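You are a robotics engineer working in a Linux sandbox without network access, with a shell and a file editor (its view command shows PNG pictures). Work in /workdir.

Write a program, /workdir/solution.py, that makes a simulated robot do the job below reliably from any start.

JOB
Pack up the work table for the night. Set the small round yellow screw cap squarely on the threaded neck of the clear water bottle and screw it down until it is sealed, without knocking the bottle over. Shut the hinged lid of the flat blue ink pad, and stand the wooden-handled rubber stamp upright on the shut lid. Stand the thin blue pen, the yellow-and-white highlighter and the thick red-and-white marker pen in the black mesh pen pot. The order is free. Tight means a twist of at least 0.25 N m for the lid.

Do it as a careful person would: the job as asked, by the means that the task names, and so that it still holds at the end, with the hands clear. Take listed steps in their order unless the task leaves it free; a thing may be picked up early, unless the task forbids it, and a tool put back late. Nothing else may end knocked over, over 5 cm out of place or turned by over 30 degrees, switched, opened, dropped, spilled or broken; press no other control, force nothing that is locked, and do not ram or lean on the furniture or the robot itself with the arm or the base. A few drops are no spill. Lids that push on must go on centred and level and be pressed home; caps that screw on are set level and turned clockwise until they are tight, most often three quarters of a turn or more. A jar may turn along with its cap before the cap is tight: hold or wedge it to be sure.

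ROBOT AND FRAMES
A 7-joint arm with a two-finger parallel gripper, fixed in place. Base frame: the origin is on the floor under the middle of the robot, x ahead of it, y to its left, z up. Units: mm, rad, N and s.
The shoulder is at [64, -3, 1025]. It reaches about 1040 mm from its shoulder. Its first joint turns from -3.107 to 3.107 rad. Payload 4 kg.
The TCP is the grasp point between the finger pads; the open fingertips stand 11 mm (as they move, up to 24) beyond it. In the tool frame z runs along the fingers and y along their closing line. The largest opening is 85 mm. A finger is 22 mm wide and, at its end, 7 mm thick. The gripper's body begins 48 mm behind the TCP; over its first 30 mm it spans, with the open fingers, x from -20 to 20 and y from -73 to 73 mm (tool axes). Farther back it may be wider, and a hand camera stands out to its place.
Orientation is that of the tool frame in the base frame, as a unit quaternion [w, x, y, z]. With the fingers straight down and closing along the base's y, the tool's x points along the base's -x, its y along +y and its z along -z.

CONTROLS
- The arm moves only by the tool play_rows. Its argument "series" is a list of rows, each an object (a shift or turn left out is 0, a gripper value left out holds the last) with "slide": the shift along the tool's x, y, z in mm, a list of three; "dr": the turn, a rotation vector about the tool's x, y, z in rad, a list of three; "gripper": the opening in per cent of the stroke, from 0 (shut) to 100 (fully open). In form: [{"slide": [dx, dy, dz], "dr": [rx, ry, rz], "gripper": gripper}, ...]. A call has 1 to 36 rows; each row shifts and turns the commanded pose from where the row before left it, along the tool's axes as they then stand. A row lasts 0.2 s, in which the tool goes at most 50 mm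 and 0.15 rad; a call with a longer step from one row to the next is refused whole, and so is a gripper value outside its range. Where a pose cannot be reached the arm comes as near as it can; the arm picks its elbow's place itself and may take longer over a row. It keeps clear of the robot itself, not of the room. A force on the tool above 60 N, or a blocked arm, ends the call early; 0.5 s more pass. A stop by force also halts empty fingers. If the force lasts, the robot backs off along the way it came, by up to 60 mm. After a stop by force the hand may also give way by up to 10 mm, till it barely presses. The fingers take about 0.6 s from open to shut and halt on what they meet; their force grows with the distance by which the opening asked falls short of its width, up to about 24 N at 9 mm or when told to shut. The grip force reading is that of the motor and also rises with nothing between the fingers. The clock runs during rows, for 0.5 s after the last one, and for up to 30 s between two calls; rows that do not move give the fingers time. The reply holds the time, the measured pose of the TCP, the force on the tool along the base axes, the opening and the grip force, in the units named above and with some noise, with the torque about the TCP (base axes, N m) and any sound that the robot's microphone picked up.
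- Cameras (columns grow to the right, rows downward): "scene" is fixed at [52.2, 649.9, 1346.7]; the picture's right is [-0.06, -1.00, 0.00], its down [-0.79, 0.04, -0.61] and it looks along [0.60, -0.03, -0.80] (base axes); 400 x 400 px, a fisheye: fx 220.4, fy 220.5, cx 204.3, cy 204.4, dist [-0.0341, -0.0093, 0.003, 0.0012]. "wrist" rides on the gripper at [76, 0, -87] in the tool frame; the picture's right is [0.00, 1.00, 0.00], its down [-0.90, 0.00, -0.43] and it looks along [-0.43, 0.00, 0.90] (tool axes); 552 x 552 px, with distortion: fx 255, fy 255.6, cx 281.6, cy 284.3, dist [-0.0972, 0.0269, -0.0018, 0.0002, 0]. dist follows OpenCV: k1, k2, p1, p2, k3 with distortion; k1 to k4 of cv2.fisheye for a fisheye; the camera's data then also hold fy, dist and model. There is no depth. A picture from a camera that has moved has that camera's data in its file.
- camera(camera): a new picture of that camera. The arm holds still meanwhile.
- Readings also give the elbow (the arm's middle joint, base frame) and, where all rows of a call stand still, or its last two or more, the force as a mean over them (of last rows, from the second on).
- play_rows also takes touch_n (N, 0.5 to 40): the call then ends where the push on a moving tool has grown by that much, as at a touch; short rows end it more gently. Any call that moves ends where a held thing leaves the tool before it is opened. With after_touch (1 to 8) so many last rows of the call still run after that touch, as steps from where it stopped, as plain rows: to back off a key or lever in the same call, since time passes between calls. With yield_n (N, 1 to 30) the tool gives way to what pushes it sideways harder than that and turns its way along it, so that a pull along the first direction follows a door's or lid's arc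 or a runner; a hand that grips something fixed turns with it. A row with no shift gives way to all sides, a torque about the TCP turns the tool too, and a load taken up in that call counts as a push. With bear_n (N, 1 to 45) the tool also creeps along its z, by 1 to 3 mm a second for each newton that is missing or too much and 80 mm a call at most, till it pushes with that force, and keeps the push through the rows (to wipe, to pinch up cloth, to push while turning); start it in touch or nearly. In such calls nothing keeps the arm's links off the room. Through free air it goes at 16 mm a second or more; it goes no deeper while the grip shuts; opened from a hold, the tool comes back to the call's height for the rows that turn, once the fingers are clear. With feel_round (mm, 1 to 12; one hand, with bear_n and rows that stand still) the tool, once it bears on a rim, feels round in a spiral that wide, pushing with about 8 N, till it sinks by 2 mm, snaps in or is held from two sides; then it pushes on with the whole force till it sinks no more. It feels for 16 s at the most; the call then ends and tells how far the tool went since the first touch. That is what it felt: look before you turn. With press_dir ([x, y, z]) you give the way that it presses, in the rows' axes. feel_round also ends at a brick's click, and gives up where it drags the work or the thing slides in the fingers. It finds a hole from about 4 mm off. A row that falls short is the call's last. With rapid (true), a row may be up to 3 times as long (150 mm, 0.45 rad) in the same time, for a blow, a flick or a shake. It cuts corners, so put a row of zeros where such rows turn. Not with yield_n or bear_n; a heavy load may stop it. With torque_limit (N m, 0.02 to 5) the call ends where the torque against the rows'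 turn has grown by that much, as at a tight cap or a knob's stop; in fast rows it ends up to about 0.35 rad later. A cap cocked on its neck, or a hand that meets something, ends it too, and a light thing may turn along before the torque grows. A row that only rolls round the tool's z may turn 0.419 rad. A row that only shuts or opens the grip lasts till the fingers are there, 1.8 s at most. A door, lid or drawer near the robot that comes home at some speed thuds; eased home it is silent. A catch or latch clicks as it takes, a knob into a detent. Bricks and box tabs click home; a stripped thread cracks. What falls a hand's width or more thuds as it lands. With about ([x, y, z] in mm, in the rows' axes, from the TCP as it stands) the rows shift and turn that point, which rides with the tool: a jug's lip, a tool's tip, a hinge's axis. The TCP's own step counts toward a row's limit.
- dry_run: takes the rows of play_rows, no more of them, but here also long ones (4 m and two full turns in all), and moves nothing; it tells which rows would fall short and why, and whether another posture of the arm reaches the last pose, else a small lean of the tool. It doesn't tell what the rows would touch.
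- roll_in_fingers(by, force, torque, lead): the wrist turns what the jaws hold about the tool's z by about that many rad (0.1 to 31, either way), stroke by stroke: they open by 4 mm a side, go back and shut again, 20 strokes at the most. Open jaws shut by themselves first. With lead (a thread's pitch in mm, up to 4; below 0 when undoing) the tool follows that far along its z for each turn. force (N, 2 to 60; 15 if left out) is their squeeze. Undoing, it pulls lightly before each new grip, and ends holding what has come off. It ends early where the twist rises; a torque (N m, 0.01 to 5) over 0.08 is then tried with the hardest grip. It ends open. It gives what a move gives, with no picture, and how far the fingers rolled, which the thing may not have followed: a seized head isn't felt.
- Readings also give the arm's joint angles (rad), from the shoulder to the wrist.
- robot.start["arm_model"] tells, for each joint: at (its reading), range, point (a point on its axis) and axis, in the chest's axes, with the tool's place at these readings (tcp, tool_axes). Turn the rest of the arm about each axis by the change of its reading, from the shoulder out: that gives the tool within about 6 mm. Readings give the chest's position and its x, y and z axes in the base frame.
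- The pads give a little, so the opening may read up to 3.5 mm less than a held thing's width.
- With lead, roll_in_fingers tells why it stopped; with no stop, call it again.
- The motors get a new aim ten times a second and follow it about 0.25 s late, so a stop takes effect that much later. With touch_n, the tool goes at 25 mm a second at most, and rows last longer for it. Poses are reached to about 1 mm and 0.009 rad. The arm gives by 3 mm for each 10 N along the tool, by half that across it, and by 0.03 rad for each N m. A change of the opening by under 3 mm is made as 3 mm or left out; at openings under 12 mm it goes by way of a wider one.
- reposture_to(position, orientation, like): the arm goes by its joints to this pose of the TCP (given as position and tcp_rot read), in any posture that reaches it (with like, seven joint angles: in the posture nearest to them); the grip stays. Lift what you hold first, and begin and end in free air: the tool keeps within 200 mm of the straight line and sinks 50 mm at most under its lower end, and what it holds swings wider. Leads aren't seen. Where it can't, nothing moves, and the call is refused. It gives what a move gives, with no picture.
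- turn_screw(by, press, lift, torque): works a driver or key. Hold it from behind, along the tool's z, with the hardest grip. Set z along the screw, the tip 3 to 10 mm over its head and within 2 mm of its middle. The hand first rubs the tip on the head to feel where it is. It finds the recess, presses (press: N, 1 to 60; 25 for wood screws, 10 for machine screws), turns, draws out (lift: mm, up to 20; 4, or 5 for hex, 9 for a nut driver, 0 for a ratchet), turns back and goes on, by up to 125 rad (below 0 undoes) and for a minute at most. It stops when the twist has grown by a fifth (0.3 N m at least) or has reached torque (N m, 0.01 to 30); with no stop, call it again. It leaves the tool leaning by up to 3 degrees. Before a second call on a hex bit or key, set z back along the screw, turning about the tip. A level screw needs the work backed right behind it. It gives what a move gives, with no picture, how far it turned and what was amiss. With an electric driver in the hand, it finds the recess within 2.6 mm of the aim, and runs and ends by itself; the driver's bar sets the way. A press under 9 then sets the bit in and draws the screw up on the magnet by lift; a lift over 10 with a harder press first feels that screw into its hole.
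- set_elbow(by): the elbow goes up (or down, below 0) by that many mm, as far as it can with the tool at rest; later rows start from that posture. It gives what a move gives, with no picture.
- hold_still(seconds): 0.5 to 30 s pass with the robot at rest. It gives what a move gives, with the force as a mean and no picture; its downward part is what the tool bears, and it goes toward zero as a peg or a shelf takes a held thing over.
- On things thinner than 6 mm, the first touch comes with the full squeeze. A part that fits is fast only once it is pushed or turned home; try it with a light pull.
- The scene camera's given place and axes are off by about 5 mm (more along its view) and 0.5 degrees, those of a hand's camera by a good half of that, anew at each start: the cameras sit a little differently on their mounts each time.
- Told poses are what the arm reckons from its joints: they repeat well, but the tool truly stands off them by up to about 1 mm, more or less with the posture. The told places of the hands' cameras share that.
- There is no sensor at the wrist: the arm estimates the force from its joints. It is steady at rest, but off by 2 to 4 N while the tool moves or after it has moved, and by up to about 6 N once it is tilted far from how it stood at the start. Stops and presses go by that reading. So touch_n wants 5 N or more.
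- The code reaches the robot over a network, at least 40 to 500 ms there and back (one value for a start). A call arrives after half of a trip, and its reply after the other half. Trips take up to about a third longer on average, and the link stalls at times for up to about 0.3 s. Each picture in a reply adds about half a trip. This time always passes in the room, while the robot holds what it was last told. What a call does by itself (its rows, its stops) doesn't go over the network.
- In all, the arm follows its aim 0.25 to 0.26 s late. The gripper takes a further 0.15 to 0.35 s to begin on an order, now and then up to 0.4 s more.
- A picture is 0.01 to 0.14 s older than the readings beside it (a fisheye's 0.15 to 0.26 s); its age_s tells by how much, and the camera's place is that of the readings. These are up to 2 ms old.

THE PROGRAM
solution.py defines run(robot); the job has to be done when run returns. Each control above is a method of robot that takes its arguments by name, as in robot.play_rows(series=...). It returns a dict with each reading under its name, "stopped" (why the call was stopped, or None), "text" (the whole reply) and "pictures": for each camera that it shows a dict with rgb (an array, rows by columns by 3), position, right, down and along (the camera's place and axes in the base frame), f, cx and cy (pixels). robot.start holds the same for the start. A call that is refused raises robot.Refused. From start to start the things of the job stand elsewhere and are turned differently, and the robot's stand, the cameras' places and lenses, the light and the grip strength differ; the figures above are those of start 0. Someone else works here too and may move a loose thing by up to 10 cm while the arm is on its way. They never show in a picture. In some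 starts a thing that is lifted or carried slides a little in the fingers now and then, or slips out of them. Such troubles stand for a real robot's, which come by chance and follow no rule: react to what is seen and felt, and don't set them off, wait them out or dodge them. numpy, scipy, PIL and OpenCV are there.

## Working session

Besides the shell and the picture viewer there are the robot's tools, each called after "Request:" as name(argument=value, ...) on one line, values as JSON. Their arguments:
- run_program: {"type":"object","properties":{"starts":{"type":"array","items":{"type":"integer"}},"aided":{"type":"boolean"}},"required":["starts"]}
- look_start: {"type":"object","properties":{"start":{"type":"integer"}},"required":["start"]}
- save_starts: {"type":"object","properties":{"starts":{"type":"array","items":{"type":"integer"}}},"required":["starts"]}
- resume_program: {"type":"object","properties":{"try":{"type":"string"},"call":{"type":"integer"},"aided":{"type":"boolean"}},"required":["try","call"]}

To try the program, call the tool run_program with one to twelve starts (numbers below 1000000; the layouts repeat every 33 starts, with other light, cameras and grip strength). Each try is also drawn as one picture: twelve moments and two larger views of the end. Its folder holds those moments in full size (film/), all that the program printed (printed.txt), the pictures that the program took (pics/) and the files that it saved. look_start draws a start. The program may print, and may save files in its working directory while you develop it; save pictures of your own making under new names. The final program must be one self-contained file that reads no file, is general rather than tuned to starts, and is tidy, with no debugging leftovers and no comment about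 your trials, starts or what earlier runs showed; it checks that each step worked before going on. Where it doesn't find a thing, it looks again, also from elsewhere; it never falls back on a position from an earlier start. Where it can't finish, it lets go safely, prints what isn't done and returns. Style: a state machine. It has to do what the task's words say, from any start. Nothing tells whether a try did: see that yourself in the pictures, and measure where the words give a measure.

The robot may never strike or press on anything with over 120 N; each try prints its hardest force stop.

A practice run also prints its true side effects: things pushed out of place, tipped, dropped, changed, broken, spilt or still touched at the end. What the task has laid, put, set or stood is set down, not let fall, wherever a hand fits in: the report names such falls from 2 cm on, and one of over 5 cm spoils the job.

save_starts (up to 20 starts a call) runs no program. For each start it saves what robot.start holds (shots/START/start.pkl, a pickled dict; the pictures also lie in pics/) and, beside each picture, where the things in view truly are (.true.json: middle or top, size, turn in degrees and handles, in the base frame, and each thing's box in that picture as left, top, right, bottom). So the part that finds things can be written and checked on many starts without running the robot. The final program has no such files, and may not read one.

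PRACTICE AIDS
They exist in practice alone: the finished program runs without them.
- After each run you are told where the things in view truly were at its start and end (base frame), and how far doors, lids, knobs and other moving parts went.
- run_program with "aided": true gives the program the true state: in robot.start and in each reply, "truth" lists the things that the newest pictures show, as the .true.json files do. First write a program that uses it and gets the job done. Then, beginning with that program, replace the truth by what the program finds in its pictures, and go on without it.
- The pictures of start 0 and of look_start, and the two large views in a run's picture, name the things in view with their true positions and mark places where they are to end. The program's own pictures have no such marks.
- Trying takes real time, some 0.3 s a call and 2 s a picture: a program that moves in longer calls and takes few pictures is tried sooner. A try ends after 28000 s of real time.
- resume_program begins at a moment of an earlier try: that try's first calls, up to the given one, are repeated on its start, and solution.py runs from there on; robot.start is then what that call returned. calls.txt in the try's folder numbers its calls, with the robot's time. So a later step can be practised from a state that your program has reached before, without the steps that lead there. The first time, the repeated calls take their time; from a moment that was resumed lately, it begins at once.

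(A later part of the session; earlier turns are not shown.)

```bash
cd /workdir && sed -n 1,370p src/80_job.py
```

```text
# ---------------------------------------------------------------------------- ways to handle the things

PEN_GRIPS = (114.0, 102.0, 85.0, 65.0, 45.0, 25.0)
FLIP_TILT = 0.95
NUDGE = 75.0


def grasps(seen):
    """Ways to grip a loose thing as it rests: each a cost, and poses of the hand that all hold it alike."""
    form, origin, axis = seen.form, seen.pose.p, seen.pose.R[:, 2]
    tip = fingertip(form.width)
    if form is STAMP:
        for tilt in (0.0, 0.25, 0.45, 0.65, 0.85, -0.4):
            yield 3.0 * abs(tilt), [Pose.putting((0.0, 0.0, 6.0), origin, aimed(heading, tilt)) for heading in HEADINGS]
    elif form in (CAP, OPEN_CAP):
        for tilt in (0.0, 0.25, 0.4, 0.55, 0.7, FLIP_TILT, -0.3, -0.55):
            inset = FINGER_HALF_WIDTH * max(1.0 - abs(tilt) / 0.7, 0.1)
            point = ((inset - FINGER_HALF_WIDTH) * np.sign(tilt), 0.0, tip)
            place = at_height(origin, seen.support + 1.5 + inset * math.sin(abs(tilt)))
            yield 8.0 * abs(tilt) + 4.0 * (tilt < 0.0), [Pose.putting(point, place, aimed(heading, tilt))
                                                         for heading in HEADINGS]
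    elif form is CAP_ON_EDGE:
        for side, tilt in itertools.product((1.0, -1.0), (FLIP_TILT, 0.0, 0.45, -0.45)):
            point = (6.0, 0.0, tip) if tilt == FLIP_TILT else (0.0, 0.0, tip - 8.0)
            yield 4.0 - 3.0 * side - tilt, [Pose.putting(point, origin - 2.0 * side * axis,
                                                         aimed(bearing(-side * axis), tilt))]
    elif form in PENS:
        for grip, end, tilt in itertools.product(PEN_GRIPS, (-1.0, 1.0), (0.0, 0.3, 0.45, 0.6, 0.85, -0.4)):
            if end * axis[2] < 0.4:
                cost = (PEN_GRIPS[0] - grip) / 6.0 + 0.5 * ((end > 0) != (form is THIN_PEN)) + 3.0 * abs(tilt - 0.45)
                place = origin + (form.radius - grip) * end * axis - (form.rest - 1.0) * UP
                yield cost, [Pose.putting((-FINGER_HALF_WIDTH * np.sign(tilt), 0.0, tip), place,
                                          aimed(bearing(end * axis), tilt))]
    else:
        for side, tilt in itertools.product((1.0, -1.0), (-0.65, -0.45, -0.25, 0.0, 0.45, 0.65, 0.85, 1.0)):
            depth = (form.rest - 1.5 - FINGER_HALF_WIDTH * abs(math.sin(tilt))) / math.cos(tilt)
            yield 2.0 * abs(tilt + 0.6 if side > 0 else tilt - 0.85) + (side < 0), [
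                Pose.putting((0.0, 0.0, tip - depth), origin, aimed(bearing(side * axis), tilt))]


def pick_path(grasp):
    return [grasp.backed(110.0), grasp.raised(28.0), grasp, grasp.raised(30.0), grasp.raised(30.0).backed(60.0)]


def centring_paths(grasp, cap):
    """Paths that first grip the cap at right angles to the grasp that lifts it, leaning alike or from straight above."""
    above = Pose.putting((0.0, 0.0, fingertip(CAP.width)), cap - 5.0 * UP, aimed(bearing(grasp.R[:, 0])))
    for along, side in itertools.product((grasp, above), (-1.0, 1.0)):
        across, half = (along.swung(side * share * math.pi * UP, cap) for share in (0.5, 0.25))
        yield [*pick_path(across)[:3], half, along, *pick_path(grasp)[2:]]


def stroke(middle, about, span):
    """The poses of one clockwise stroke about an upright axis, with middle halfway through."""
    return [middle.swung(-angle * UP, about) for angle in np.linspace(-span / 2, span / 2, 3 + int(span / 0.7))]


def looks_at_neck(neck, R):
    """Three poses over the neck that differ by quarter turns about the hand's axis; the last has orientation R."""
    look = Pose.putting((0.0, 0.0, 92.0), neck, R)
    return [look.swung(share * math.pi * R[:, 2], look.p) for share in (1.0, 0.5, 0.0)]


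def lid_ways(scene):
    """Come down behind the lid with shut fingers, and follow it round its hinge; press a fallen lid in its middle."""
    seen = scene.known[PAD]
    opened, lever = (seen.lid, 58.0) if seen.form is PAD and seen.lid > 0.3 else (0.0, LID_REACH / 2)
    tip = box((-FINGER_HALF_WIDTH, FINGER_HALF_WIDTH), (-7.5, 7.5), (fingertip(0.0) - 12.0, fingertip(0.0)))
    back = seen.pose.carrying(lid_pose(min(opened, math.pi / 2))).R[:, 2]
    plans = []
    for quarter, tilt in itertools.product(np.arange(0.0, 4.0, 0.5), (0.0, -0.25, 0.25, -0.5, 0.5, 0.7)):
        heading = seen.heading + quarter * math.pi / 2
        R, arc = aimed(heading, tilt), []
        for angle in np.linspace(opened, 0.0, 2 + int(5.0 * opened)):
            lid = seen.pose.carrying(lid_pose(angle))
            pose = Pose.putting((0.0, 0.0, fingertip(0.0)), lid.to_base((0.0, -lever, 0.0)), R)
            arc.append(pose.shifted((LID_THICKNESS - lid.to_tool(pose.to_base(tip))[:, 2].min()) * lid.R[:, 2]))
        over_lid = max(R[:, 2] @ back, 0.0)
        behind = arc[0].shifted((16.0 + 25.0 * over_lid) * back)
        look = Pose.putting(HAND_CAMERA, seen.pose.p + 250.0 * UP - 150.0 * math.tan(tilt) * level(heading), R)
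        plans.append(Plan([look, behind.raised(45.0), behind, *arc], 2.0 * abs(tilt) + 4.0 * over_lid + quarter % 1.0))
    return plans


def stamp_ways(scene, hold):
    """Look at the pad past the stamp, then come down on its middle."""
    plans, tilt = [], np.clip(hold.numbers[2], -0.3, 0.3)
    for heading in HEADINGS:
        stand = hold.setting(scene.place(PAD, PAD_HEIGHT + STAMP.rest), heading)
        look = Pose.putting(HAND_CAMERA, scene.place(PAD) - 290.0 * aimed(heading, tilt + 0.1)[:, 2], aimed(heading, tilt))
        above = stand.raised(30.0)
        plans.append(Plan([look, look.towards(above, 0.5), above, stand, stand.backed(70.0)]))
    return plans


def pen_standing(scene, hold, heading):
    """The hand's pose with the pen on the middle of the pot's floor, and how far the fingers are then too low."""
    middle = hold.setting(scene.place(POT, POT_FLOOR + hold.form.radius), heading, (0.0, math.pi))
    return middle, max(scene.table + POT_RIM + 4.0 - lowest_tip(middle, hold.form.width), 0.0)


def pen_ways(scene, hold):
    """Lower the pen into a free part of the pot, the fingers staying above its rim; fill it from the far side."""
    fingers, plans = finger_balls(hold.form.width + 12.0), []
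    spots = np.array([share * (POT_INSIDE - hold.form.width / 2 - 9.0) * level(angle)
                      for share in (0.5, 1.0) for angle in HEADINGS])

    def crowding(balls, scale):
        gaps = np.linalg.norm((spots[:, None] + balls[:, :3])[..., None, :2] - scene.in_pot, axis=3) - balls[:, 3:]
        return np.exp(-gaps.min(axis=(1, 2), initial=40.0) / scale)

    for heading in HEADINGS:
        middle, short = pen_standing(scene, hold, heading)
        if short > 12.0:
            return []
        hand = np.column_stack([middle.to_base(fingers[:, :3]) - scene.place(POT), fingers[:, 3]])
        costs = (6.0 * crowding(np.array([(0.0, 0.0, 0.0, hold.form.width / 2)]), 4.0)
                 + crowding(hand[hand[:, 2] - hand[:, 3] < PEN_TOPS], 8.0) - 0.02 * spots @ middle.R[:, 2])
        spot = spots[np.argmin(costs)]
        stand = middle.shifted(spot + short * UP)
        above = stand.raised(150.0)
        for side in (-1.0, 1.0):
            look = above.swung(0.55 * above.R[:, 1], above.p).shifted(75.0 * side * above.R[:, 1])
            plans.append(Plan([look, above, stand.raised(75.0), stand, stand.backed(60.0)],
                              min(costs.min(), 8.0), (heading, spot)))
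    return plans


def cap_ways(scene, hold):
    """Look at the neck from two sides, then come down on it and turn as far as the arm can."""
    seat, plans = scene.place(BOTTLE, CAP_SEAT + CAP.rest), []
    for heading, span in itertools.product(HEADINGS, (3.8, 1.8, 0.8)):
        poses = stroke(hold.setting(seat, heading), seat, span)
        plans.append(Plan([*looks_at_neck(scene.place(BOTTLE, BOTTLE.rest), poses[0].R), poses[0].raised(25.0), *poses],
                          1.0 / span, span))
    return plans


def likeliest_seat(misses):
    """Where to try the cap next, from where the neck was seen, after it met the rim at these offsets."""
    step, clearance = 0.2, 0.7
    offsets = np.dstack(np.meshgrid(*[np.arange(-4.0, 4.1, step)] * 2, [0.0]))
    belief = np.exp(-np.linalg.norm(offsets, axis=2) / 0.7)
    for miss in misses:
        belief *= 1.0 - 0.85 * np.exp(-(np.linalg.norm((offsets - miss)[..., :2], axis=2) / clearance) ** 4)
    return offsets.reshape(-1, 3)[np.argmax(gaussian_filter(belief, 0.55 / step))]


def palm_ways(scene):
    """Press on the cap with the palm, flat or, at arm's length, with its edge; then turn."""
    top, plans = scene.place(BOTTLE, SEALED_TOP), []
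    for heading, (tilt, span) in itertools.product(HEADINGS, ((0.0, 2.0), (0.0, 0.9), (0.3, 0.9), (0.45, 0.9), (0.6, 0.9))):
        if DEV.get("tilt", tilt) != tilt: continue  #DEV
        point = PALM - (PALM_HALF_WIDTH * (tilt > 0.0), 0.0, 0.0)
        poses = stroke(Pose.putting(point, top, aimed(heading, tilt)), top, span)
        plans.append(Plan([*looks_at_neck(top, poses[0].R), poses[0].raised(15.0), *poses],
                          8.0 * tilt + 2.0 / span, (point, span)))
    return plans


def table_ways(scene, hold, form):
    """Set the thing down in this form, where it was taken or where a loose thing lay at first.

    If its form stays the same, the aim is a handier place: another one, with much room round it.
    A thing that lies has to end turned so that its best grasp can be reached.
    """
    plans, from_table = [], hold.origin[2] < scene.table + hold.form.rest + 4.0
    for place in scene.free_places + ([hold.origin] if from_table else []):
        cost = apart(place, hold.origin) / 100.0
        if form is hold.form:
            room = min(gap([(*place[:2], 0.0)], scene.posts()), 200.0)
            cost = 20.0 + 5.0 * (cost < 0.4) - room / 100.0 + scene.planner.random.uniform(0.0, 1.0)
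        for heading in HEADINGS:
            stand = hold.setting(at_height(place, scene.table + form.rest), heading, (form.pitch, -form.pitch))
            short = max(scene.table + 1.0 - lowest_tip(stand, form.width), 0.0)
            stand = stand.raised(short)
            if short < 8.0:
                plans.append(Plan([stand.raised(35.0), stand, stand.raised(35.0).backed(50.0)], cost, form))
    if form.headings > 1:
        best = [min(grasps(hold.left_at(plan.poses[1], form, scene.table)), key=lambda group: group[0])[1][0]
                for plan in plans]
        handy = {plan.detail for plan in scene.planner.rank([Plan(pick_path(grasp), detail=i) for i, grasp in enumerate(best)],
                                                            form.width + 21.0, scene.posts(), least_room=10.0)}
        plans = [replace(plan, cost=plan.cost + 8.0 * (i not in handy)) for i, plan in enumerate(plans)]
    return plans


def righting_ways(scene, hold):
    """Set a thing that has fallen over down a quarter turn nearer to upright."""
    return table_ways(scene, hold, RIGHTED[hold.form]) if hold.form in RIGHTED else []


def nudge_ways(scene, thing):
    """Push a thing that cannot be gripped where it lies towards a place with more room, with the shut fingers."""
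    seen, others = scene.known[thing], scene.posts([thing])
    own, plans = np.array(seen.form.posts_at(seen.pose)), []
    tip = fingertip(0.0)
    for direction, point in itertools.product(HEADINGS, own[[0, -1]] * 0.5 + own.mean(0) * 0.5):
        ahead = level(direction)
        gaps = [gap(own[:, :3] + distance * ahead, others) for distance in np.linspace(0.0, NUDGE, 8)]
        if min(gaps) < min(gaps[0], 15.0) - 3.0:
            continue
        behind = at_height(point, seen.support + 3.0)
        while gap([(*behind[:2], 17.0)], own) < 0.0:
            behind -= 3.0 * ahead
        end = seen.pose.p + NUDGE * ahead
        cost = (min(apart(end, place) for place in scene.free_places) + 2.0 * max(apart(end, scene.shoulder) - 560.0, 0.0)
                + 3.0 * max(scene.planner.front - end[0], 0.0) - min(gaps[-1], 100.0)) / 25.0
        for heading, tilt in itertools.product(HEADINGS, (0.0, -0.3, 0.3, -0.55, 0.55, 0.85)):
            start = Pose.putting((-FINGER_HALF_WIDTH * np.sign(tilt), 0.0, tip), behind, aimed(heading, tilt))
            stop = start.shifted(NUDGE * ahead)
            plans.append(Plan([start.backed(110.0), start.raised(45.0), start, start.towards(stop, 0.5), stop, stop.backed(60.0)],
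                              cost + 2.0 * abs(tilt) + abs(math.cos(heading - direction))))
    return plans


# ---------------------------------------------------------------------------- the job

TASKS = {PAD: "shutting the ink pad", STAMP: "standing the stamp on the pad",
         **{pen: f"standing the {pen.name} in the pot" for pen in PENS}, CAP: "sealing the bottle"}
GOALS = {PAD: PAD, CAP: BOTTLE, STAMP: PAD, **dict.fromkeys(PENS, POT)}
TRIES = 12
TIGHT = 0.25
PALM_FORCE = 48.0
THREAD_PITCH, THREAD_TURN = 4.0, 1.5 * math.pi
SEAT_TRIES = 24


class Job:
    """The state machine. Each state is a method that does one step, checks it and returns the next state.

    survey -> choose -> shut_lid
                     -> pick -> set_cap -> screw_cap -> tighten_cap
                             -> set_stamp, stand_pen, or put_down (to turn it over or to grip it better)
                             -> nudge (where it cannot be gripped)
                     -> search (for a thing that is not where it was)
                     -> review, when nothing is left to do
    Each branch leads back to choose; a Trouble in any state leads there by way of recover.
    """

    def __init__(self, robot):
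        self.scene = Scene(robot)
        self.arm = self.scene.arm
        self.task = None
        self.retry = None
        self.done = set()
        self.reviewed = False
        self.failures = dict.fromkeys([None, *TASKS], 0)
        self.forms = {PAD: PAD, BOTTLE: BOTTLE, POT: POT}
        self.screwed = 0.0
        self.span = 0.0

    def run(self):
        state = self.survey
        while state:
            say("==", state.__name__, self.task.name if self.task else "")  #DEV
            try:
                state = state()
            except Trouble as trouble:
                print(f"Trouble with {TASKS.get(self.task, 'looking round')}: {trouble}.")
                say("TROUBLE", trouble)  #DEV
                self.failures[self.task] += 1
                state = self.recover if self.failures[self.task] < TRIES + 3 else None
                if DEV.get("stop"): return  #DEV
        self.let_go()
        for task, words in TASKS.items():
            if task.name not in DEV.get("tasks", [task.name]): continue  #DEV
            if task not in self.done:
                print(f"Not done: {words}.")

    # ---- choosing what to do

    def survey(self):
        scene = self.scene
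        views = scene.survey()
        for thing in (BOTTLE, POT, *TASKS):
            scene.accept(thing, search([thing], views, scene.table, WORK_MIDDLE, WORK_REACH))
        scene.free_places = [seen.pose.p for thing, seen in scene.known.items() if thing.width]
        if not scene.free_places:
            raise Trouble("none of the loose things is to be seen")
        scene.planner.front = min(seen.x for seen in scene.known.values()) + 20.0
        return self.choose

    def choose(self):
        scene = self.scene
        if not scene.free_places:
            return self.survey if self.failures[None] < 3 else None
        tasks = [task for task in TASKS if task not in self.done and self.failures[task] < TRIES
                 and (task is not STAMP or PAD in self.done)]
        tasks = [task for task in tasks if task.name in DEV.get("tasks", [task.name])]  #DEV
        if not tasks:
            self.task = None
            return None if self.reviewed or self.failures[None] >= TRIES else self.review
        self.reviewed = False
        self.task = min(tasks, key=lambda task: self.failures[task] // 3)
        if self.missing():
            return self.search
        if self.task is PAD:
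            return self.shut_lid
        return self.tighten_cap if self.task is CAP and self.forms[BOTTLE] is CAPPED_BOTTLE else self.pick

    def missing(self):
        """The things that the task needs and whose places are not known."""
        on_bottle = self.task is CAP and self.forms[BOTTLE] is CAPPED_BOTTLE
        needed = [BOTTLE] if on_bottle else [GOALS[self.task], self.task]
        return [thing for thing in needed if thing not in self.scene.known]

    def change_form(self, thing, form):
        self.forms[thing] = form
        self.scene.known[thing] = replace(self.scene.known[thing], form=form)

    def search(self):
        scene, thing = self.scene, self.missing()[0]
        if thing in PENS and thing in scene.lost and apart(scene.lost[thing], scene.place(POT)) < 100.0:
            if thing in scene.look_into_pot():
                return self.finish_task
        forms = [self.forms[PAD]] if thing is PAD and PAD in self.done else FORMS.get(thing, [thing])
        if not scene.locate(thing, forms):
            if thing is CAP:
                scene.lose(BOTTLE, scene.place(BOTTLE))
            raise Trouble(f"the {thing.name} is not to be seen")
        if thing in self.forms:
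            self.forms[thing] = scene.known[thing].form
        return self.choose

    def finish_task(self):
        self.done.add(self.task)
        return self.choose

    def review(self):
        """Look once more at all that was done, and take up again what does not hold."""
        scene = self.scene
        undone = set()
        if CAP in self.done and not scene.track(BOTTLE, scene.look_round(scene.place(BOTTLE, SEALED_TOP), 220.0)):
            scene.lose(BOTTLE, scene.place(BOTTLE))
            undone.add(CAP)
        if STAMP in self.done and not self.stamp_stands():
            undone.add(STAMP)
        if self.done.intersection(PENS) and POT in scene.known:
            for pen in self.done.intersection(PENS) - scene.look_into_pot():
                scene.lose(pen, scene.place(POT))
                undone.add(pen)
        for task in undone:
            self.failures[task] += 1
        self.done -= undone
        self.reviewed = True
        return self.choose

    def recover(self):
        """Get the hand clear. What is still held gets one more try and is then put down; what has slipped is lost."""
        arm, scene = self.arm, self.scene
        arm.carrying = False
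        if scene.hold:
            arm.rest(1.0)
            arm.carrying = arm.width > EMPTY
            if not arm.carrying:
                scene.lose(self.task, arm.pose.to_base(scene.hold.pose.p))
                scene.hold = None
        elif arm.opening == 0.0 and arm.width > EMPTY:
            arm.open_to(min(arm.width + 16.0, STROKE))
        in_pot = self.task in PENS and scene.hold and POT in scene.known and apart(arm.pose.p, scene.place(POT)) < 70.0
        rise = scene.table + (280.0 if in_pot or self.near_bottle() else 110.0) - arm.pose.p[2]
        if rise > 0.0:
            arm.withdraw(rise * UP)
        if not scene.hold:
            return self.choose
        retry, self.retry = self.retry, self.put_down
        return retry if GOALS[self.task] in scene.known else self.put_down

    def near_bottle(self):
```

```bash
cd /workdir && sed -n 371,720p src/80_job.py
```

```text
        return BOTTLE in self.scene.known and apart(self.arm.pose.p, self.scene.place(BOTTLE)) < 50.0

    def let_go(self):
        """Should a thing still be held at the end, lower it onto whatever is below and let go."""
        arm = self.arm
        if self.scene.hold:
            arm.carrying = False
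            arm.feel_to(arm.aim.raised(self.scene.table - arm.aim.p[2]), step=5.0)
            arm.open_to(self.scene.hold.form.width + 20.0)
            arm.withdraw(100.0 * UP)

    # ---- picking up and setting down

    def deliveries(self, form):
        """For a thing held in this form: how to plan the next step, what that is meant to touch, and its state."""
        righting = (righting_ways, [], self.put_down)
        if self.task is CAP:
            return [(cap_ways, [BOTTLE], self.set_cap)] if form is CAP else [righting]
        return [(stamp_ways, [PAD], self.set_stamp), righting] if self.task is STAMP else [(pen_ways, [POT], self.stand_pen)]

    def touched(self):
        """What the fingers need not keep off when they go for the thing: itself, and the pad if it lies on that."""
        scene = self.scene
        return [self.task, PAD] if scene.known[self.task].support > scene.table + 10.0 and PAD in self.done else [self.task]

    def pick_ways(self):
        """Grasps that suit the next step as well. Failing those, any grasp, to move the thing to a better place."""
        scene, seen = self.scene, self.scene.known[self.task]
        plans, best = [], np.inf
        for cost, poses in sorted(grasps(seen), key=lambda group: group[0]):
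            if best < cost + 2.0:
                break
            if not scene.rank([Plan(pick_path(grasp)) for grasp in poses], self.touched()):
                continue
            plans += [Plan(pick_path(grasp), cost + 30.0, self.put_down) for grasp in poses]
            hold = Hold(seen, poses[0])
            for choice, (ways, goal, state) in enumerate(self.deliveries(seen.form)):
                onward = scene.rank(ways(scene, hold), [self.task, *goal], hold)
                if onward:
                    paths = [path for grasp in poses for path in centring_paths(grasp, seen.pose.p)] \
                        if seen.form is CAP else map(pick_path, poses)
                    direct = [Plan(path, cost + onward[0].cost + 4.0 * choice, state) for path in paths]
                    best = min([best] + [plan.cost for plan in scene.rank(direct, self.touched())[:1]])
                    plans += direct
        return plans

    def pick(self):
        arm, scene, thing = self.arm, self.scene, self.task
        arm.open_to(thing.width + 21.0)
        try:
            plan = scene.approach(thing, self.pick_ways, self.touched())
        except NoWay:
            return self.nudge
        rise = self.come_down(plan.poses[2])
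        *poses, lifted, away = (pose.raised(rise) for pose in plan.poses[2:])
        if len(poses) > 1:
            self.centre_cap(poses)
        else:
            self.grip()
        scene.hold, arm.carrying = Hold(scene.known.pop(thing), arm.pose), True
        scene.photograph()
        arm.move(lifted, 10.0)
        arm.move(away)
        self.retry = plan.detail
        return plan.detail

    def come_down(self, grasp):
        """Lower the open fingers round the thing, and return how much higher than planned they have to stay.

        Where they are to end close over what the thing lies on, they touch that first, to learn its height.
        """
        arm, scene = self.arm, self.scene
        support = scene.known[self.task].support
        low = lowest_tip(grasp, self.task.width) < support + 4.0
        goal = grasp.raised(support - lowest_tip(grasp, arm.opening)) if low else grasp
        arm.move_exactly(grasp.raised(28.0))
        scene.confirm(self.task)
        touched = (arm.feel_to(goal.raised(7.0), force=7.0, step=5.0)
                   or arm.feel_to(goal.raised(-16.0 if low else 0.0), step=1.5))
        rise = arm.pose.p[2] - goal.p[2]
        say("came down", touched, rise, arm.force)  #DEV
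        if rise > 5.0:
            scene.lose(self.task, goal.p)
            raise Trouble("a finger came down on something")
        if touched and low and abs(support - scene.table) < 0.1:
            scene.note_table(support + rise)
        elif touched and not low:
            rise += 3.0
        arm.move_exactly(grasp.raised(rise))
        return rise

    def grip(self):
        self.arm.shut()
        say("grip", self.arm.width, self.arm.force)  #DEV
        if not -4.5 < self.arm.width - self.task.width < 3.5:
            self.scene.lose(self.task, self.arm.pose.p)
            raise Trouble("the fingers did not close on it squarely")

    def centre_cap(self, poses):
        """Grip the cap twice, at right angles, so that it ends centred in the hand both ways."""
        arm, scene = self.arm, self.scene
        self.grip()
        first = arm.pose
        arm.open_to(CAP.width + 18.0)
        for pose in poses[1:]:
            arm.move(pose)
        arm.move_exactly(poses[-1])
        self.grip()
        lines = np.array([first.R[:, 1], arm.pose.R[:, 1], UP])
        x, y, _ = np.linalg.solve(lines, np.sum(lines * [first.p, arm.pose.p, scene.known[CAP].pose.p], axis=1))
        scene.known[CAP] = replace(scene.known[CAP], x=x, y=y)

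    def lower(self, stand, slack):
        """Lower the held thing until it touches, which has to be within slack of the pose stand."""
        arm = self.arm
        touched = arm.feel_to(stand.raised(8.0), step=5.0) or arm.feel_to(stand.raised(-20.0), step=1.5)
        say("lowered", touched, arm.pose.p - stand.p, arm.force)  #DEV
        if not touched or abs(arm.pose.p[2] - stand.p[2]) > slack:
            raise Trouble("it did not touch down where it should")

    def release(self, away):
        """Let go of what stands on its support, and draw the hand away by this shift."""
        arm, scene = self.arm, self.scene
        scene.lose(self.task, arm.pose.to_base(scene.hold.pose.p))
        opening, scene.hold = scene.hold.form.width + 14.0, None
        arm.open_to(opening)
        arm.withdraw(away)

    def put_down(self):
        """Set the held thing on the table, nearer to upright if that can be done, to take it up again from there."""
        arm, scene, hold = self.arm, self.scene, self.scene.hold
        plan = scene.go(righting_ways(scene, hold) + table_ways(scene, hold, hold.form))
        self.lower(plan.poses[1], 20.0)
        left = hold.left_at(arm.pose, plan.detail, scene.table)
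        self.release(40.0 * UP)
        scene.known[self.task] = left
        self.failures[self.task] += plan.detail is hold.form
        return self.choose

    def nudge(self):
        """Push the thing to where it can be gripped, and look for it there."""
        arm, scene, thing = self.arm, self.scene, self.task
        arm.shut()
        _, above, start, _, stop, _ = scene.go(nudge_ways(scene, thing), self.touched()).poses
        arm.move(above)
        place = scene.place(thing)
        scene.lose(thing, place)
        if not arm.feel_to(start.raised(-20.0), step=2.0) or arm.pose.p[2] > start.p[2] + 3.0:
            raise Trouble("the fingers do not get down beside it")
        arm.withdraw(3.5 * UP, 2.0)
        arm.feel_to(arm.aim.shifted(stop.p - start.p), force=10.0, step=4.0)
        scene.lose(thing, place + arm.pose.p - start.p)
        arm.withdraw(0.1 * (start.p - stop.p))
        arm.withdraw(-60.0 * start.R[:, 2])
        self.failures[thing] += 1
        return self.choose

    # ---- the ink pad and the stamp

    def shut_lid(self):
        arm, scene = self.arm, self.scene
        arm.shut()
        _, above, behind, *arc = scene.approach(PAD, lambda: lid_ways(scene), without=[PAD]).poses
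        arm.move(above)
        if arm.feel_to(behind, force=7.0, step=5.0):
            raise Trouble("the fingers came down on something")
        scene.confirm(PAD)
        arm.clicked = False
        arm.play([step for a, b in zip([behind, *arc], arc[:-1]) for step in (a.towards(b, 0.5), b)], touch_n=15.0)
        arm.feel_to(arc[-1].raised(-8.0), step=2.0)
        for force in (20.0, 42.0):
            arm.bear(force, [arm.aim] * 8)
            say("lid pressed", arm.force, lowest_tip(arm.pose, 0.0) - scene.table, arm.clicked)  #DEV
            if arm.clicked:
                break
        height = lowest_tip(arm.pose, 0.0) - scene.table
        arm.withdraw(50.0 * UP)
        self.change_form(PAD, SHUT_PAD)
        if abs(height - PAD_HEIGHT) > 6.0 or not scene.track(PAD, [scene.overlook(scene.place(PAD), 260.0)]):
            scene.lose(PAD, scene.place(PAD))
            raise Trouble("the lid is not shut")
        return self.finish_task

    def set_stamp(self):
        arm, scene = self.arm, self.scene
        *_, above, stand, _ = scene.approach(PAD, lambda: stamp_ways(scene, scene.hold), without=[PAD]).poses
        arm.move_exactly(above)
        scene.confirm(PAD)
        self.lower(stand, 10.0)
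        self.release(-70.0 * stand.R[:, 2])
        self.change_form(PAD, STAMPED_PAD)
        if not self.stamp_stands():
            raise Trouble("the stamp does not stand on the lid")
        return self.finish_task

    def stamp_stands(self):
        """Look whether the stamp stands upright near the middle of the shut lid."""
        scene = self.scene
        views = scene.look_round(scene.place(PAD, 40.0), 250.0)
        scene.lose(STAMP, scene.place(PAD))
        if not scene.track(PAD, views):
            scene.lose(PAD, scene.place(PAD))
            return False
        return scene.accept(STAMP, search([STAMP], views, scene.table + PAD_HEIGHT, scene.place(PAD), 15.0))

    # ---- the pens

    def stand_pen(self):
        arm, scene = self.arm, self.scene
        plan = scene.approach(POT, lambda: pen_ways(scene, scene.hold), without=[POT])
        heading, spot = plan.detail
        arm.move(plan.poses[1])
        scene.photograph()
        middle, short = pen_standing(scene, scene.hold, heading)
        stand = middle.shifted(spot + short * UP)
        if short > 15.0 or stand.off(plan.poses[3])[1] > 0.25:
            raise Trouble("the pen has slid in the fingers")
        say("spot", spot, stand.R[:, 2], len(scene.in_pot))  #DEV
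        arm.move(stand.raised(150.0))
        scene.in_pot = np.vstack([scene.in_pot, spot[:2]])
        self.lower(stand, 15.0)
        scene.confirm(POT)
        self.release(-60.0 * stand.R[:, 2])
        if self.task not in scene.look_into_pot():
            raise Trouble("the pen is not seen in the pot")
        return self.finish_task

    # ---- the cap

    def twisting(self, start, point, course):
        """Rows that turn the hand clockwise about a point of it and press that point down.

        The course lists (angle from start, force). Each row leads the hand by as much as the arm gives under
        that force, so that nothing pushes the bottle sideways.
        """
        shift, bend = self.scene.planner.kinematics.give(self.arm.q, point)
        turned_to = [start.swung(-angle * UP, start.to_base(point)) for angle, _ in course]
        return [Pose(pose.p - force * shift, turn(-force * bend) @ pose.R) for pose, (_, force) in zip(turned_to, course)]

    def set_cap(self):
        """Feel for the height of the neck's rim; then lower the cap on the neck, until it sinks past that height."""
        arm, scene = self.arm, self.scene
        plan = scene.approach(BOTTLE, lambda: cap_ways(scene, scene.hold), without=[BOTTLE])
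        scene.pinpoint(BOTTLE, plan.poses[:3])
        heading, self.span = bearing(plan.poses[4].R[:, 0]), plan.detail
        neck = scene.place(BOTTLE, NECK_TOP + CAP.rest)
        aside = scene.hold.setting(neck + 4.0 * level(heading + math.pi / 2), heading)
        arm.move(aside.raised(20.0))
        scene.photograph()
        self.lower(aside, 12.0)
        scene.hold.note_touch(arm.pose.p[2] - aside.p[2])
        rim, misses = scene.hold.setting(neck, heading), []
        rim = rim.raised(arm.pose.p[2] - rim.p[2])
        while len(misses) < SEAT_TRIES:
            arm.withdraw(4.0 * UP, 3.0)
            arm.move_exactly(rim.raised(4.0).shifted(likeliest_seat(misses)), 5.0, within=0.6)
            touched = arm.feel_to(arm.aim.raised(-26.0), step=1.2)
            say("cap set", touched, arm.pose.p - rim.p, arm.force, rel_yaw(self))  #DEV
            if not touched:
                break
            if arm.pose.p[2] < rim.p[2] - 4.2:
                x, y, _ = arm.pose.to_base(scene.hold.pose.p)
                scene.known[BOTTLE] = replace(scene.known[BOTTLE], x=x, y=y)
                return self.screw_cap
            misses.append(arm.pose.p - rim.p)
        raise Trouble("the cap does not sit on the neck")

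    def screw_cap(self):
        """Start the cap on its thread with the fingers."""
        arm, scene = self.arm, self.scene
        start, point = arm.pose, scene.hold.pose.p
        course = [(0.0, 5.0), (0.0, 10.0)] + [(angle, 10.0) for angle in np.arange(0.0, self.span, 0.08)]
        rows = self.twisting(start, point, course + [(course[-1][0], force) for force in (5.0, 0.0)])
        arm.play([row.raised(-THREAD_PITCH * min(i * 0.08, self.span) / (2 * math.pi)) for i, row in enumerate(rows)])
        say("stroke", self.span, arm.pose.to_base(point) - scene.place(BOTTLE, CAP.rest), arm.force, rel_yaw(self))  #DEV
        self.screwed = self.span
        self.change_form(BOTTLE, CAPPED_BOTTLE)
        self.release(-60.0 * arm.pose.R[:, 2])
        return self.tighten_cap

    def tighten_cap(self):
        """Turn the cap with the palm, pressing so hard that the table holds the bottle until the cap is tight."""
        arm, scene = self.arm, self.scene
        arm.open_to(STROKE)
        plan = scene.approach(BOTTLE, lambda: palm_ways(scene), without=[BOTTLE])
        correction = scene.pinpoint(BOTTLE, plan.poses[:3])
        (point, span), look, twists = plan.detail, plan.poses[2], []
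        top = scene.place(BOTTLE, SEALED_TOP)
        for _ in range(math.ceil((max(THREAD_TURN - self.screwed, 0.0) + 5.5) / span)):
            twists += self.palm_stroke(Pose.putting(point, top, look.R), point, span)
            self.screwed += span
            arm.move(look)
            arm.rest()
            if not scene.track(BOTTLE, [scene.photograph()]):
                scene.lose(BOTTLE, top)
                raise Trouble("the cap is not seen on the bottle")
            top = scene.place(BOTTLE, SEALED_TOP) + correction
            say("twist", np.mean(twists[-12:]) if twists else 0, len(twists), top, rel_yaw(self))  #DEV
            if self.screwed > THREAD_TURN + 1.5 and len(twists) >= 12 and np.mean(twists[-12:]) > TIGHT:
                return self.finish_task
        raise Trouble("the twist on the cap stays too low")

    def palm_stroke(self, start, point, span):
        """One stroke of the palm, ending over where it began. Return the twists felt in its last part.

        At arm's length the full force can be kept only while the hand moves; the twist is felt at a lesser one,
        and the table's hold on the bottle is in proportion to the force.
        """
        arm = self.arm
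        arm.move(start.backed(60.0))
        arm.move_exactly(start.raised(12.0))
        arm.rest()
        idle = arm.twist(point)
        if not arm.feel_to(arm.aim.raised(-32.0), step=1.5) or abs(arm.pose.p[2] - start.p[2] + 2.0) > 7.0:
            raise Trouble("the palm does not meet the cap as it should")
        start = start.raised(arm.pose.p[2] - start.p[2])
        steady = min(PALM_FORCE, GREATEST_LAG / np.linalg.norm(self.scene.planner.kinematics.give(arm.q, point)[0]))
        full = max(steady, PALM_FORCE - 5.0)
        stops, twists = np.linspace(0.7 * span, 0.97 * span, round(3.0 * span)), []
        course = [*np.linspace((0.0, 0.0), (0.15 * span, steady), 11)[1:]]
        for angle in np.linspace(0.15 * span, stops[0], 1 + round(5.5 * span))[1:]:
            course.append((angle, full if 0.3 * span < angle < stops[0] else (full + steady) / 2))
        course.append((stops[0] + 0.03, steady))
        for part in [course] + [[(angle, steady)] for angle in stops[1:]]:
            if arm.play(self.twisting(start, point, part)):
                break
            twists.append((arm.twist(point) - idle) * full / steady)
        else:
            say("palm", steady, arm.force, arm.pose.to_base(point) - start.to_base(point), idle, np.array(twists))  #DEV
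            arm.play(self.twisting(start, point, np.linspace((stops[-1], steady), (span, 0.0), 9)[1:]))
        arm.withdraw(12.0 * UP, 5.0)
        arm.move(start.raised(12.0))
        arm.move(start.backed(60.0))
        return twists


def run(robot):
    Job(robot).run()
```

```bash
cd /workdir && cat dev/t_stamp.py dev/t_all.py dev/par.sh dev/lg.sh dev/debug.py dev/build.py dev/ed.py; which git; ls -a
```

```text
import sys; sys.path.insert(0,'dev')
from t_all import *
import os
rng=np.random.default_rng(1)
kind=sys.argv[1]
for n in map(int,sys.argv[2:]):
  res=[]
  for form in {'stamp':(S.LYING_STAMP,S.STAMP_ON_END),'cap':(S.CAP,S.OPEN_CAP,S.CAP_ON_EDGE),'pen':S.PENS}[kind]:
    j=job_for(n); sc=j.scene; out=[]; j.change_form(S.PAD,S.SHUT_PAD); sc.planner.front=min(k.x for k in sc.known.values())+20
    j.task=thing={'stamp':S.STAMP,'cap':S.CAP,'pen':form}[kind]
    if thing not in sc.known: continue
    a,b=sc.place(thing),sc.place(S.GOALS[thing]); sc.known.pop(thing)
    if kind!='stamp': sc.known[S.STAMP]=S.Sighting(S.STAMP,*sc.place(S.PAD)[:2],795.5); sc.in_pot=np.zeros((1,2))+15
    if kind=='cap':
        for p in S.PENS: sc.known.pop(p,None)
    for _ in range(100):
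        p=a+rng.uniform(0,1)*(b-a)+rng.normal(0,50,3); seen=S.Sighting(form,p[0],p[1],780.,rng.uniform(0,6.28) if form.headings>1 else 0)
        if min(S.apart(o,q)-q[2]-o[2] for q in sc.posts() for o in form.posts_at(seen.pose))>3: break
    sc.known[thing]=seen; near=min((S.apart(o,q)-q[2]-o[2],t.name[:6]) for t in (S.BOTTLE,S.POT,S.PAD) for q in sc.known[t].form.posts_at(sc.known[t].pose) for o in form.posts_at(seen.pose))
    for i in range(8):
        sc.arm.width=thing.width+21
        plan=step(j,'pick',j.pick_ways,[thing],out)
        if not plan:
            sc.arm.width=0.; plan=step(j,'nudge',lambda:S.nudge_ways(sc,thing),[thing],out)
            if not plan: res.append('NUDGEFAIL(%.0f %s)'%near); break
            d=(plan.poses[4].p-plan.poses[2].p)*.85; k=sc.known[thing]; sc.known[thing]=replace(k,x=k.x+d[0],y=k.y+d[1]); res.append('nudge'); continue
        hold=sc.hold=S.Hold(sc.known.pop(thing),plan.poses[-3]); sc.arm.width=thing.width
        if plan.detail!=j.put_down:
            ways,touched,_=j.deliveries(hold.form)[0]
            p2=step(j,'set',lambda:ways(sc,hold),touched,out); res.append('ok(%.2f)'%hold.numbers[2] if p2 else 'SETFAIL'); break
        p2=step(j,'down',lambda:S.righting_ways(sc,hold)+S.table_ways(sc,hold,hold.form),[],out)
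        if not p2: res.append('DOWNFAIL'); break
        x,y,_=p2.poses[1].to_base(hold.pose.p); res.append('same' if p2.detail is hold.form else 'turn')
        sc.known[thing]=hold.left_at(p2.poses[1],p2.detail,780.); sc.hold=None
    res.append('|')
  print(n,' '.join(res),flush=True)
import sys; sys.path.insert(0,'dev')
import pickle, json, time, math, glob, numpy as np
import sol as S
from dataclasses import replace
S.DEV["quiet"]=True
def layout(n):
    T={}
    for f in glob.glob('shots/%d/pics/*.true.json'%n):
        T.update({t['name']:t for t in json.load(open(f))['things']})
    for run in sorted(glob.glob('runs/*_start*')):
        if int(run.split('start')[1])%33==n:
            for g in sorted(glob.glob(run+'/v00[1-6]_*.pkl')):
                for k,t in pickle.load(open(g,'rb')).get('truth',{}).items(): T.setdefault(k,t)
    if 'ink pad' not in T: print(n,'no pad'); T['ink pad']={'centre':[450,600,786],'yaw':0}
    return T
def job_for(n):
    class R: pass
    r=R(); r.start=pickle.load(open('shots/%d/start.pkl'%n,'rb')); r.Refused=Exception
    j=S.Job(r); sc=j.scene; sc.planner.table=780.; T=layout(n)
    def put(form,name,off=0.,h=0.,**k):
        if name not in T: return
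        c=np.array(T[name]['centre'],float); s=S.Sighting(form,c[0],c[1],780.,h,**k)
        c=c-off*s.pose.R[:,2]; sc.known[form]=replace(s,x=c[0],y=c[1])
    put(S.BOTTLE,'water bottle'); put(S.POT,'pen pot'); put(S.STAMP,'rubber stamp'); put(S.CAP,'lid')
    if S.CAP not in sc.known and 'marker pen' in T:
        m=T['marker pen']['centre']; sc.known[S.CAP]=S.Sighting(S.CAP,m[0]+69,m[1]+351,780.)
    put(S.PAD,'ink pad',h=math.radians(T['ink pad']['yaw']),lid=1.92)
    put(S.MARKER,'marker pen',-7.5,-math.pi/2); put(S.HIGHLIGHTER,'highlighter',-6.8,-math.pi/2)
    put(S.THIN_PEN,'pen',0,math.radians(T['pen']['yaw']+180) if 'pen' in T else 0)
    sc.planner.fence=max([820.]+[k.x+145 for k in sc.known.values()])
    sc.free_places=[s.pose.p for t,s in sc.known.items() if t.width]
    def take(q,pose): sc.arm.q=q; sc.arm.pose=sc.arm.aim=pose; j.hops+=1; return True
    sc.arm.take_posture=take; j.hops=0
    return j
def step(j,name,ways,without,out):
    sc=j.scene; t=time.process_time(); j.hops=0
    try: plan=sc.go(ways(),without)
    except S.Trouble: out.append('%s FAIL'%name); return None
    q=sc.arm.q[None]
    for p in plan.poses: q,_=sc.planner.kinematics.solve(p.p[None],p.R[None],q,6)
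    sc.arm.q=q[0]; sc.arm.pose=sc.arm.aim=plan.poses[-1]
    out.append('%s %.0f/%.0f/%d%s'%(name,plan.cost,min(plan.room,99),j.hops,'(%.0fs)'%(time.process_time()-t) if time.process_time()-t>6 else ''))
    return plan
if __name__=='__main__':
  for n in map(int,sys.argv[1:]):
    j=job_for(n); sc=j.scene; out=[]
    sc.arm.width=0.; step(j,'lid',lambda:S.lid_ways(sc),[S.PAD],out); j.change_form(S.PAD,S.SHUT_PAD)
    for thing,nm in ((S.STAMP,'st'),(S.MARKER,'mk'),(S.HIGHLIGHTER,'hl'),(S.THIN_PEN,'pen'),(S.CAP,'cap')):
        if thing not in sc.known: continue
        j.task=thing; sc.arm.width=thing.width+21
        plan=step(j,nm,j.pick_ways,[thing],out)
        if not plan: continue
        if plan.detail==j.put_down:
            out.append('REGRASP[%.0f]'%S.apart(sc.known[thing].pose.p,sc.place(S.BOTTLE)))
            sc.hold=S.Hold(sc.known.pop(thing),plan.poses[-3]); sc.arm.width=thing.width
            p2=step(j,'down',lambda:S.table_ways(sc,sc.hold,sc.hold.form),[],out)
            if not p2: sc.hold=None; continue
            x,y,_=p2.poses[1].to_base(sc.hold.pose.p); out.append('moved %.0f'%S.apart((x,y),sc.hold.origin))
            sc.known[thing]=S.Sighting(thing,x,y,780.,S.bearing(p2.poses[1].R@-sc.hold.pose.R[:,2])); sc.hold=None; sc.arm.width=thing.width+21
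            plan=step(j,nm,j.pick_ways,[thing],out)
            if not plan: continue
            if plan.detail==j.put_down: out.append('AGAIN')
        sc.hold=S.Hold(sc.known.pop(thing),plan.poses[-3]); sc.arm.width=thing.width
        ways,touched,_=j.delivery()
        p2=step(j,'>',lambda:ways(sc,sc.hold),touched,out)
        if p2 and thing in S.PENS:
            g=np.array([(x,y) for x in range(-8,9,4) for y in range(-8,9,4) if x*x+y*y<81]); sc.in_pot=np.vstack([sc.in_pot,p2.detail[1][:2]+g])
        if thing is S.STAMP: sc.known[thing]=S.Sighting(S.STAMP,*sc.place(S.PAD)[:2],795.5)
        sc.hold=None
        if thing is S.CAP:
            sc.arm.width=85.; step(j,'palm',lambda:S.palm_ways(sc),[S.BOTTLE],out)
    print(n,' '.join(out),flush=True)
#!/bin/bash
python3 "$@" $(seq 0 2 32) > /tmp/a.txt & python3 "$@" $(seq 1 2 32) > /tmp/b.txt; wait; cat /tmp/a.txt /tmp/b.txt | sort -n
#!/bin/bash
# usage: lg.sh RUN [extra exclude pattern]
for d in /workdir/runs/$1_start*; do echo "--- $(basename $d)"; sed -n '/== choose/,$p' $d/log.txt | grep -v "\] go\|== choose\|== finish\|palm \|SOUND heard: click\|came down\|\] grip${2:+\|$2}" | cut -c1-${W:-170}; done
# ---- development only
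import pickle, os, sys
DEV = {"n": 0, "t": 0.0, "truth": {}, "quiet": False, "held": None}
def note(arm, reply):
    DEV["t"] = reply.get("time_s", DEV["t"])
    take_truth(reply)
    if reply.get("stopped") and "as much as was asked" not in reply["stopped"]: say("STOPPED", reply["stopped"][:90])
    for line in reply["text"].split("\n"):
        if line.lower().startswith(("sound", "heard")) or "microphone" in line: say("SOUND", line, [k for k in reply if "hear" in k or "sound" in k])
    if "out of reach" in reply["text"]: say("REACH", [l for l in reply["text"].split("\n") if "out of reach" in l])
MINE = ("lid", "water bottle", "rubber stamp", "ink pad", "pen", "pen pot", "highlighter", "marker pen")
def take_truth(reply):
    tr = reply.get("truth")
    if tr:
        DEV["fresh"] = {t["name"]: t for t in tr}
        for n, t in DEV["fresh"].items():
            o = DEV["truth"].get(n)
            if o and n in MINE and n != DEV["held"] and "centre" in t and not n.endswith(" cap") and n != "ink pad lid" and np.linalg.norm(np.subtract(o["centre"], t["centre"])) > 8: say("MOVED", n, o["centre"], "->", t["centre"], o.get("yaw"), t.get("yaw"), t.get("tilt"))
        DEV["truth"].update(DEV["fresh"])
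def say(*a):
    if DEV["quiet"]: return
    def f(v):
        if isinstance(v, np.ndarray): return np.array2string(v.round(2 if np.abs(v).max() < 10 else 1), separator=",", suppress_small=True, max_line_width=200).replace(" ", "") if v.size else "[]"
        if isinstance(v, (float, np.floating)): return "%.2f" % v
        return str(v)
    if __name__ == "sol": print("[%.0f]" % DEV["t"], *[f(v) for v in a], flush=True)
    else:
        with open("log.txt", "a") as log: print("[%.0f]" % DEV["t"], *[f(v) for v in a], file=log)
def form_name(form):
    return [k for k, v in globals().items() if v is form and k.isupper()][0]
def keep(reply, arm, tag="", scene=None):
    import sys
    DEV["held"] = TRUE_NAME.get(scene.hold.form.name, scene.hold.form.name) if scene is not None and scene.hold else None
    take_truth(reply)
    DEV["n"] += 1
    f = sys._getframe(2); tag = tag or f.f_code.co_name
    pic = dict(list(reply["pictures"].values())[0])
    pic["png"] = cv2.imencode(".png", pic.pop("rgb"))[1]
    more = {}
    if scene is not None:
        more = {"mount": None if scene.mount is None else scene.mount.copy(), "table": scene.table,
                "known": {t.name: (form_name(s.form), s.x, s.y, s.support, s.heading, s.pitch, s.lid) for t, s in scene.known.items()},
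                "hold": scene.hold and (form_name(scene.hold.form), scene.hold.numbers, scene.hold.as_taken)}
    pickle.dump({"pic": pic, "p": arm.pose.p, "R": arm.pose.R, "q": arm.q, "width": arm.width, "t": DEV["t"], "truth": dict(DEV["truth"]),
                 "fresh": list(DEV.get("fresh", {})), "tag": tag, **more}, open("v%03d_%s.pkl" % (DEV["n"], tag.replace(" ", "_")), "wb"))
TRUE_NAME = {"cap": "lid", "bottle": "water bottle", "stamp": "rubber stamp", "thin pen": "pen"}
CENTRE = {"highlighter": -6.8, "marker pen": -7.5, "stamp": -25.0}
def report(scene, thing, found):
    if not found: return say("find", thing.name, "NONE", "v%d" % DEV["n"])
    f = found[0]; t = DEV["truth"].get(TRUE_NAME.get(thing.name, thing.name)); err = ""
    if t:
        c = f.pose.to_base([0, 0, CENTRE.get(thing.name, 0.0)]); err = "err %.1f,%.1f" % tuple(c[:2] - t["centre"][:2])
        if thing.width: err += ",%.1f tilt %s" % (c[2] - t["centre"][2], t.get("tilt"))
    second = max([g.agreement for g in found[1:] if apart(g.pose.p, f.pose.p) > 45] + [0])
    others = {form_name(g.form): round(g.agreement, 2) for g in found[::-1] if g.form is not f.form and apart(g.pose.p, f.pose.p) < 45}
    say("find", form_name(f.form), "%.2f/%.2f" % (f.agreement, second), f.pose.p[:2], "%.0f" % math.degrees(f.heading) if f.form.headings > 1 else "",
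        "z%.1f p%.2f" % (f.support - scene.table, f.pitch) if abs(f.support - scene.table) > .01 or f.pitch else "", others or "", err, "v%d" % DEV["n"], "LOW" if f.agreement < f.form.sure else "")
def watched(hold, view, seen, agreement, moved):
    t = DEV["fresh"].get(DEV["held"]) if DEV.get("fresh") else None; err = ""
    if t: err = view.tool.to_tool(t["centre"]) - hold.pose.to_base([0, 0, CENTRE.get(hold.form.name, 0.0)])
    say("held", form_name(hold.form), "%.2f" % agreement, "bias", hold.first_seen - hold.as_taken, "change", seen - hold.first_seen, "px %.1f" % moved, "true", err, "v%d" % DEV["n"])
def rel_yaw(job):
    if not DEV.get("rel"): return ""
    take_truth(job.scene.robot.camera(camera="scene")); take_truth(job.scene.robot.camera(camera="wrist"))
    b, c = DEV["truth"].get("water bottle"), DEV["truth"].get("lid")
    if not b or not c: return ""
    return "rel %d bottle %s yaw %d tilt %s cap %s tilt %s %s" % ((c["yaw"] - b["yaw"]) % 360, b["centre"][:2], b["yaw"], b.get("tilt"), c["centre"], c.get("tilt"), [n for n in ("water bottle", "lid") if n not in DEV["fresh"]])
import glob,sys,re
final='final' in sys.argv
extra=[a for a in sys.argv[1:] if a.endswith('.py')]
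parts=[open(f).read() for f in sorted(glob.glob('/workdir/src/*.py'))]
s=''.join(parts)
if final: s=''.join(l for l in s.splitlines(True) if not l.rstrip().endswith('#DEV'))
else: s+='\n\n'+open('/workdir/dev/debug.py').read()+''.join('\n\n'+open(f).read() for f in extra)
out='/workdir/solution.py' if 'lib' not in sys.argv else '/workdir/dev/sol.py'
open(out,'w').write(s.rstrip('\n')+'\n'); compile(s,'solution.py','exec'); print('built',out,len(s.splitlines()),'lines')
def path(f): return f if f.startswith('/') else '/workdir/src/'+f+('' if f.endswith('.py') else '.py')
def sub(f,a,b,n=1):
    f=path(f); s=open(f).read(); assert s.count(a)==n,(f,a,s.count(a)); open(f,'w').write(s.replace(a,b))
def between(f,a,b,new):
    f=path(f); s=open(f).read(); assert s.count(a)==1,(f,a,s.count(a)); i=s.index(a); j=s.index(b,i+1) if b else len(s); open(f,'w').write(s[:i]+new+s[j:])
.
..
dev
pics
runs
shots
solution.py
src
src_v1
start0
tab.pywhich: no git in (/usr/local/sbin:/usr/local/bin:/usr/sbin:/usr/bin:/sbin:/bin)
```

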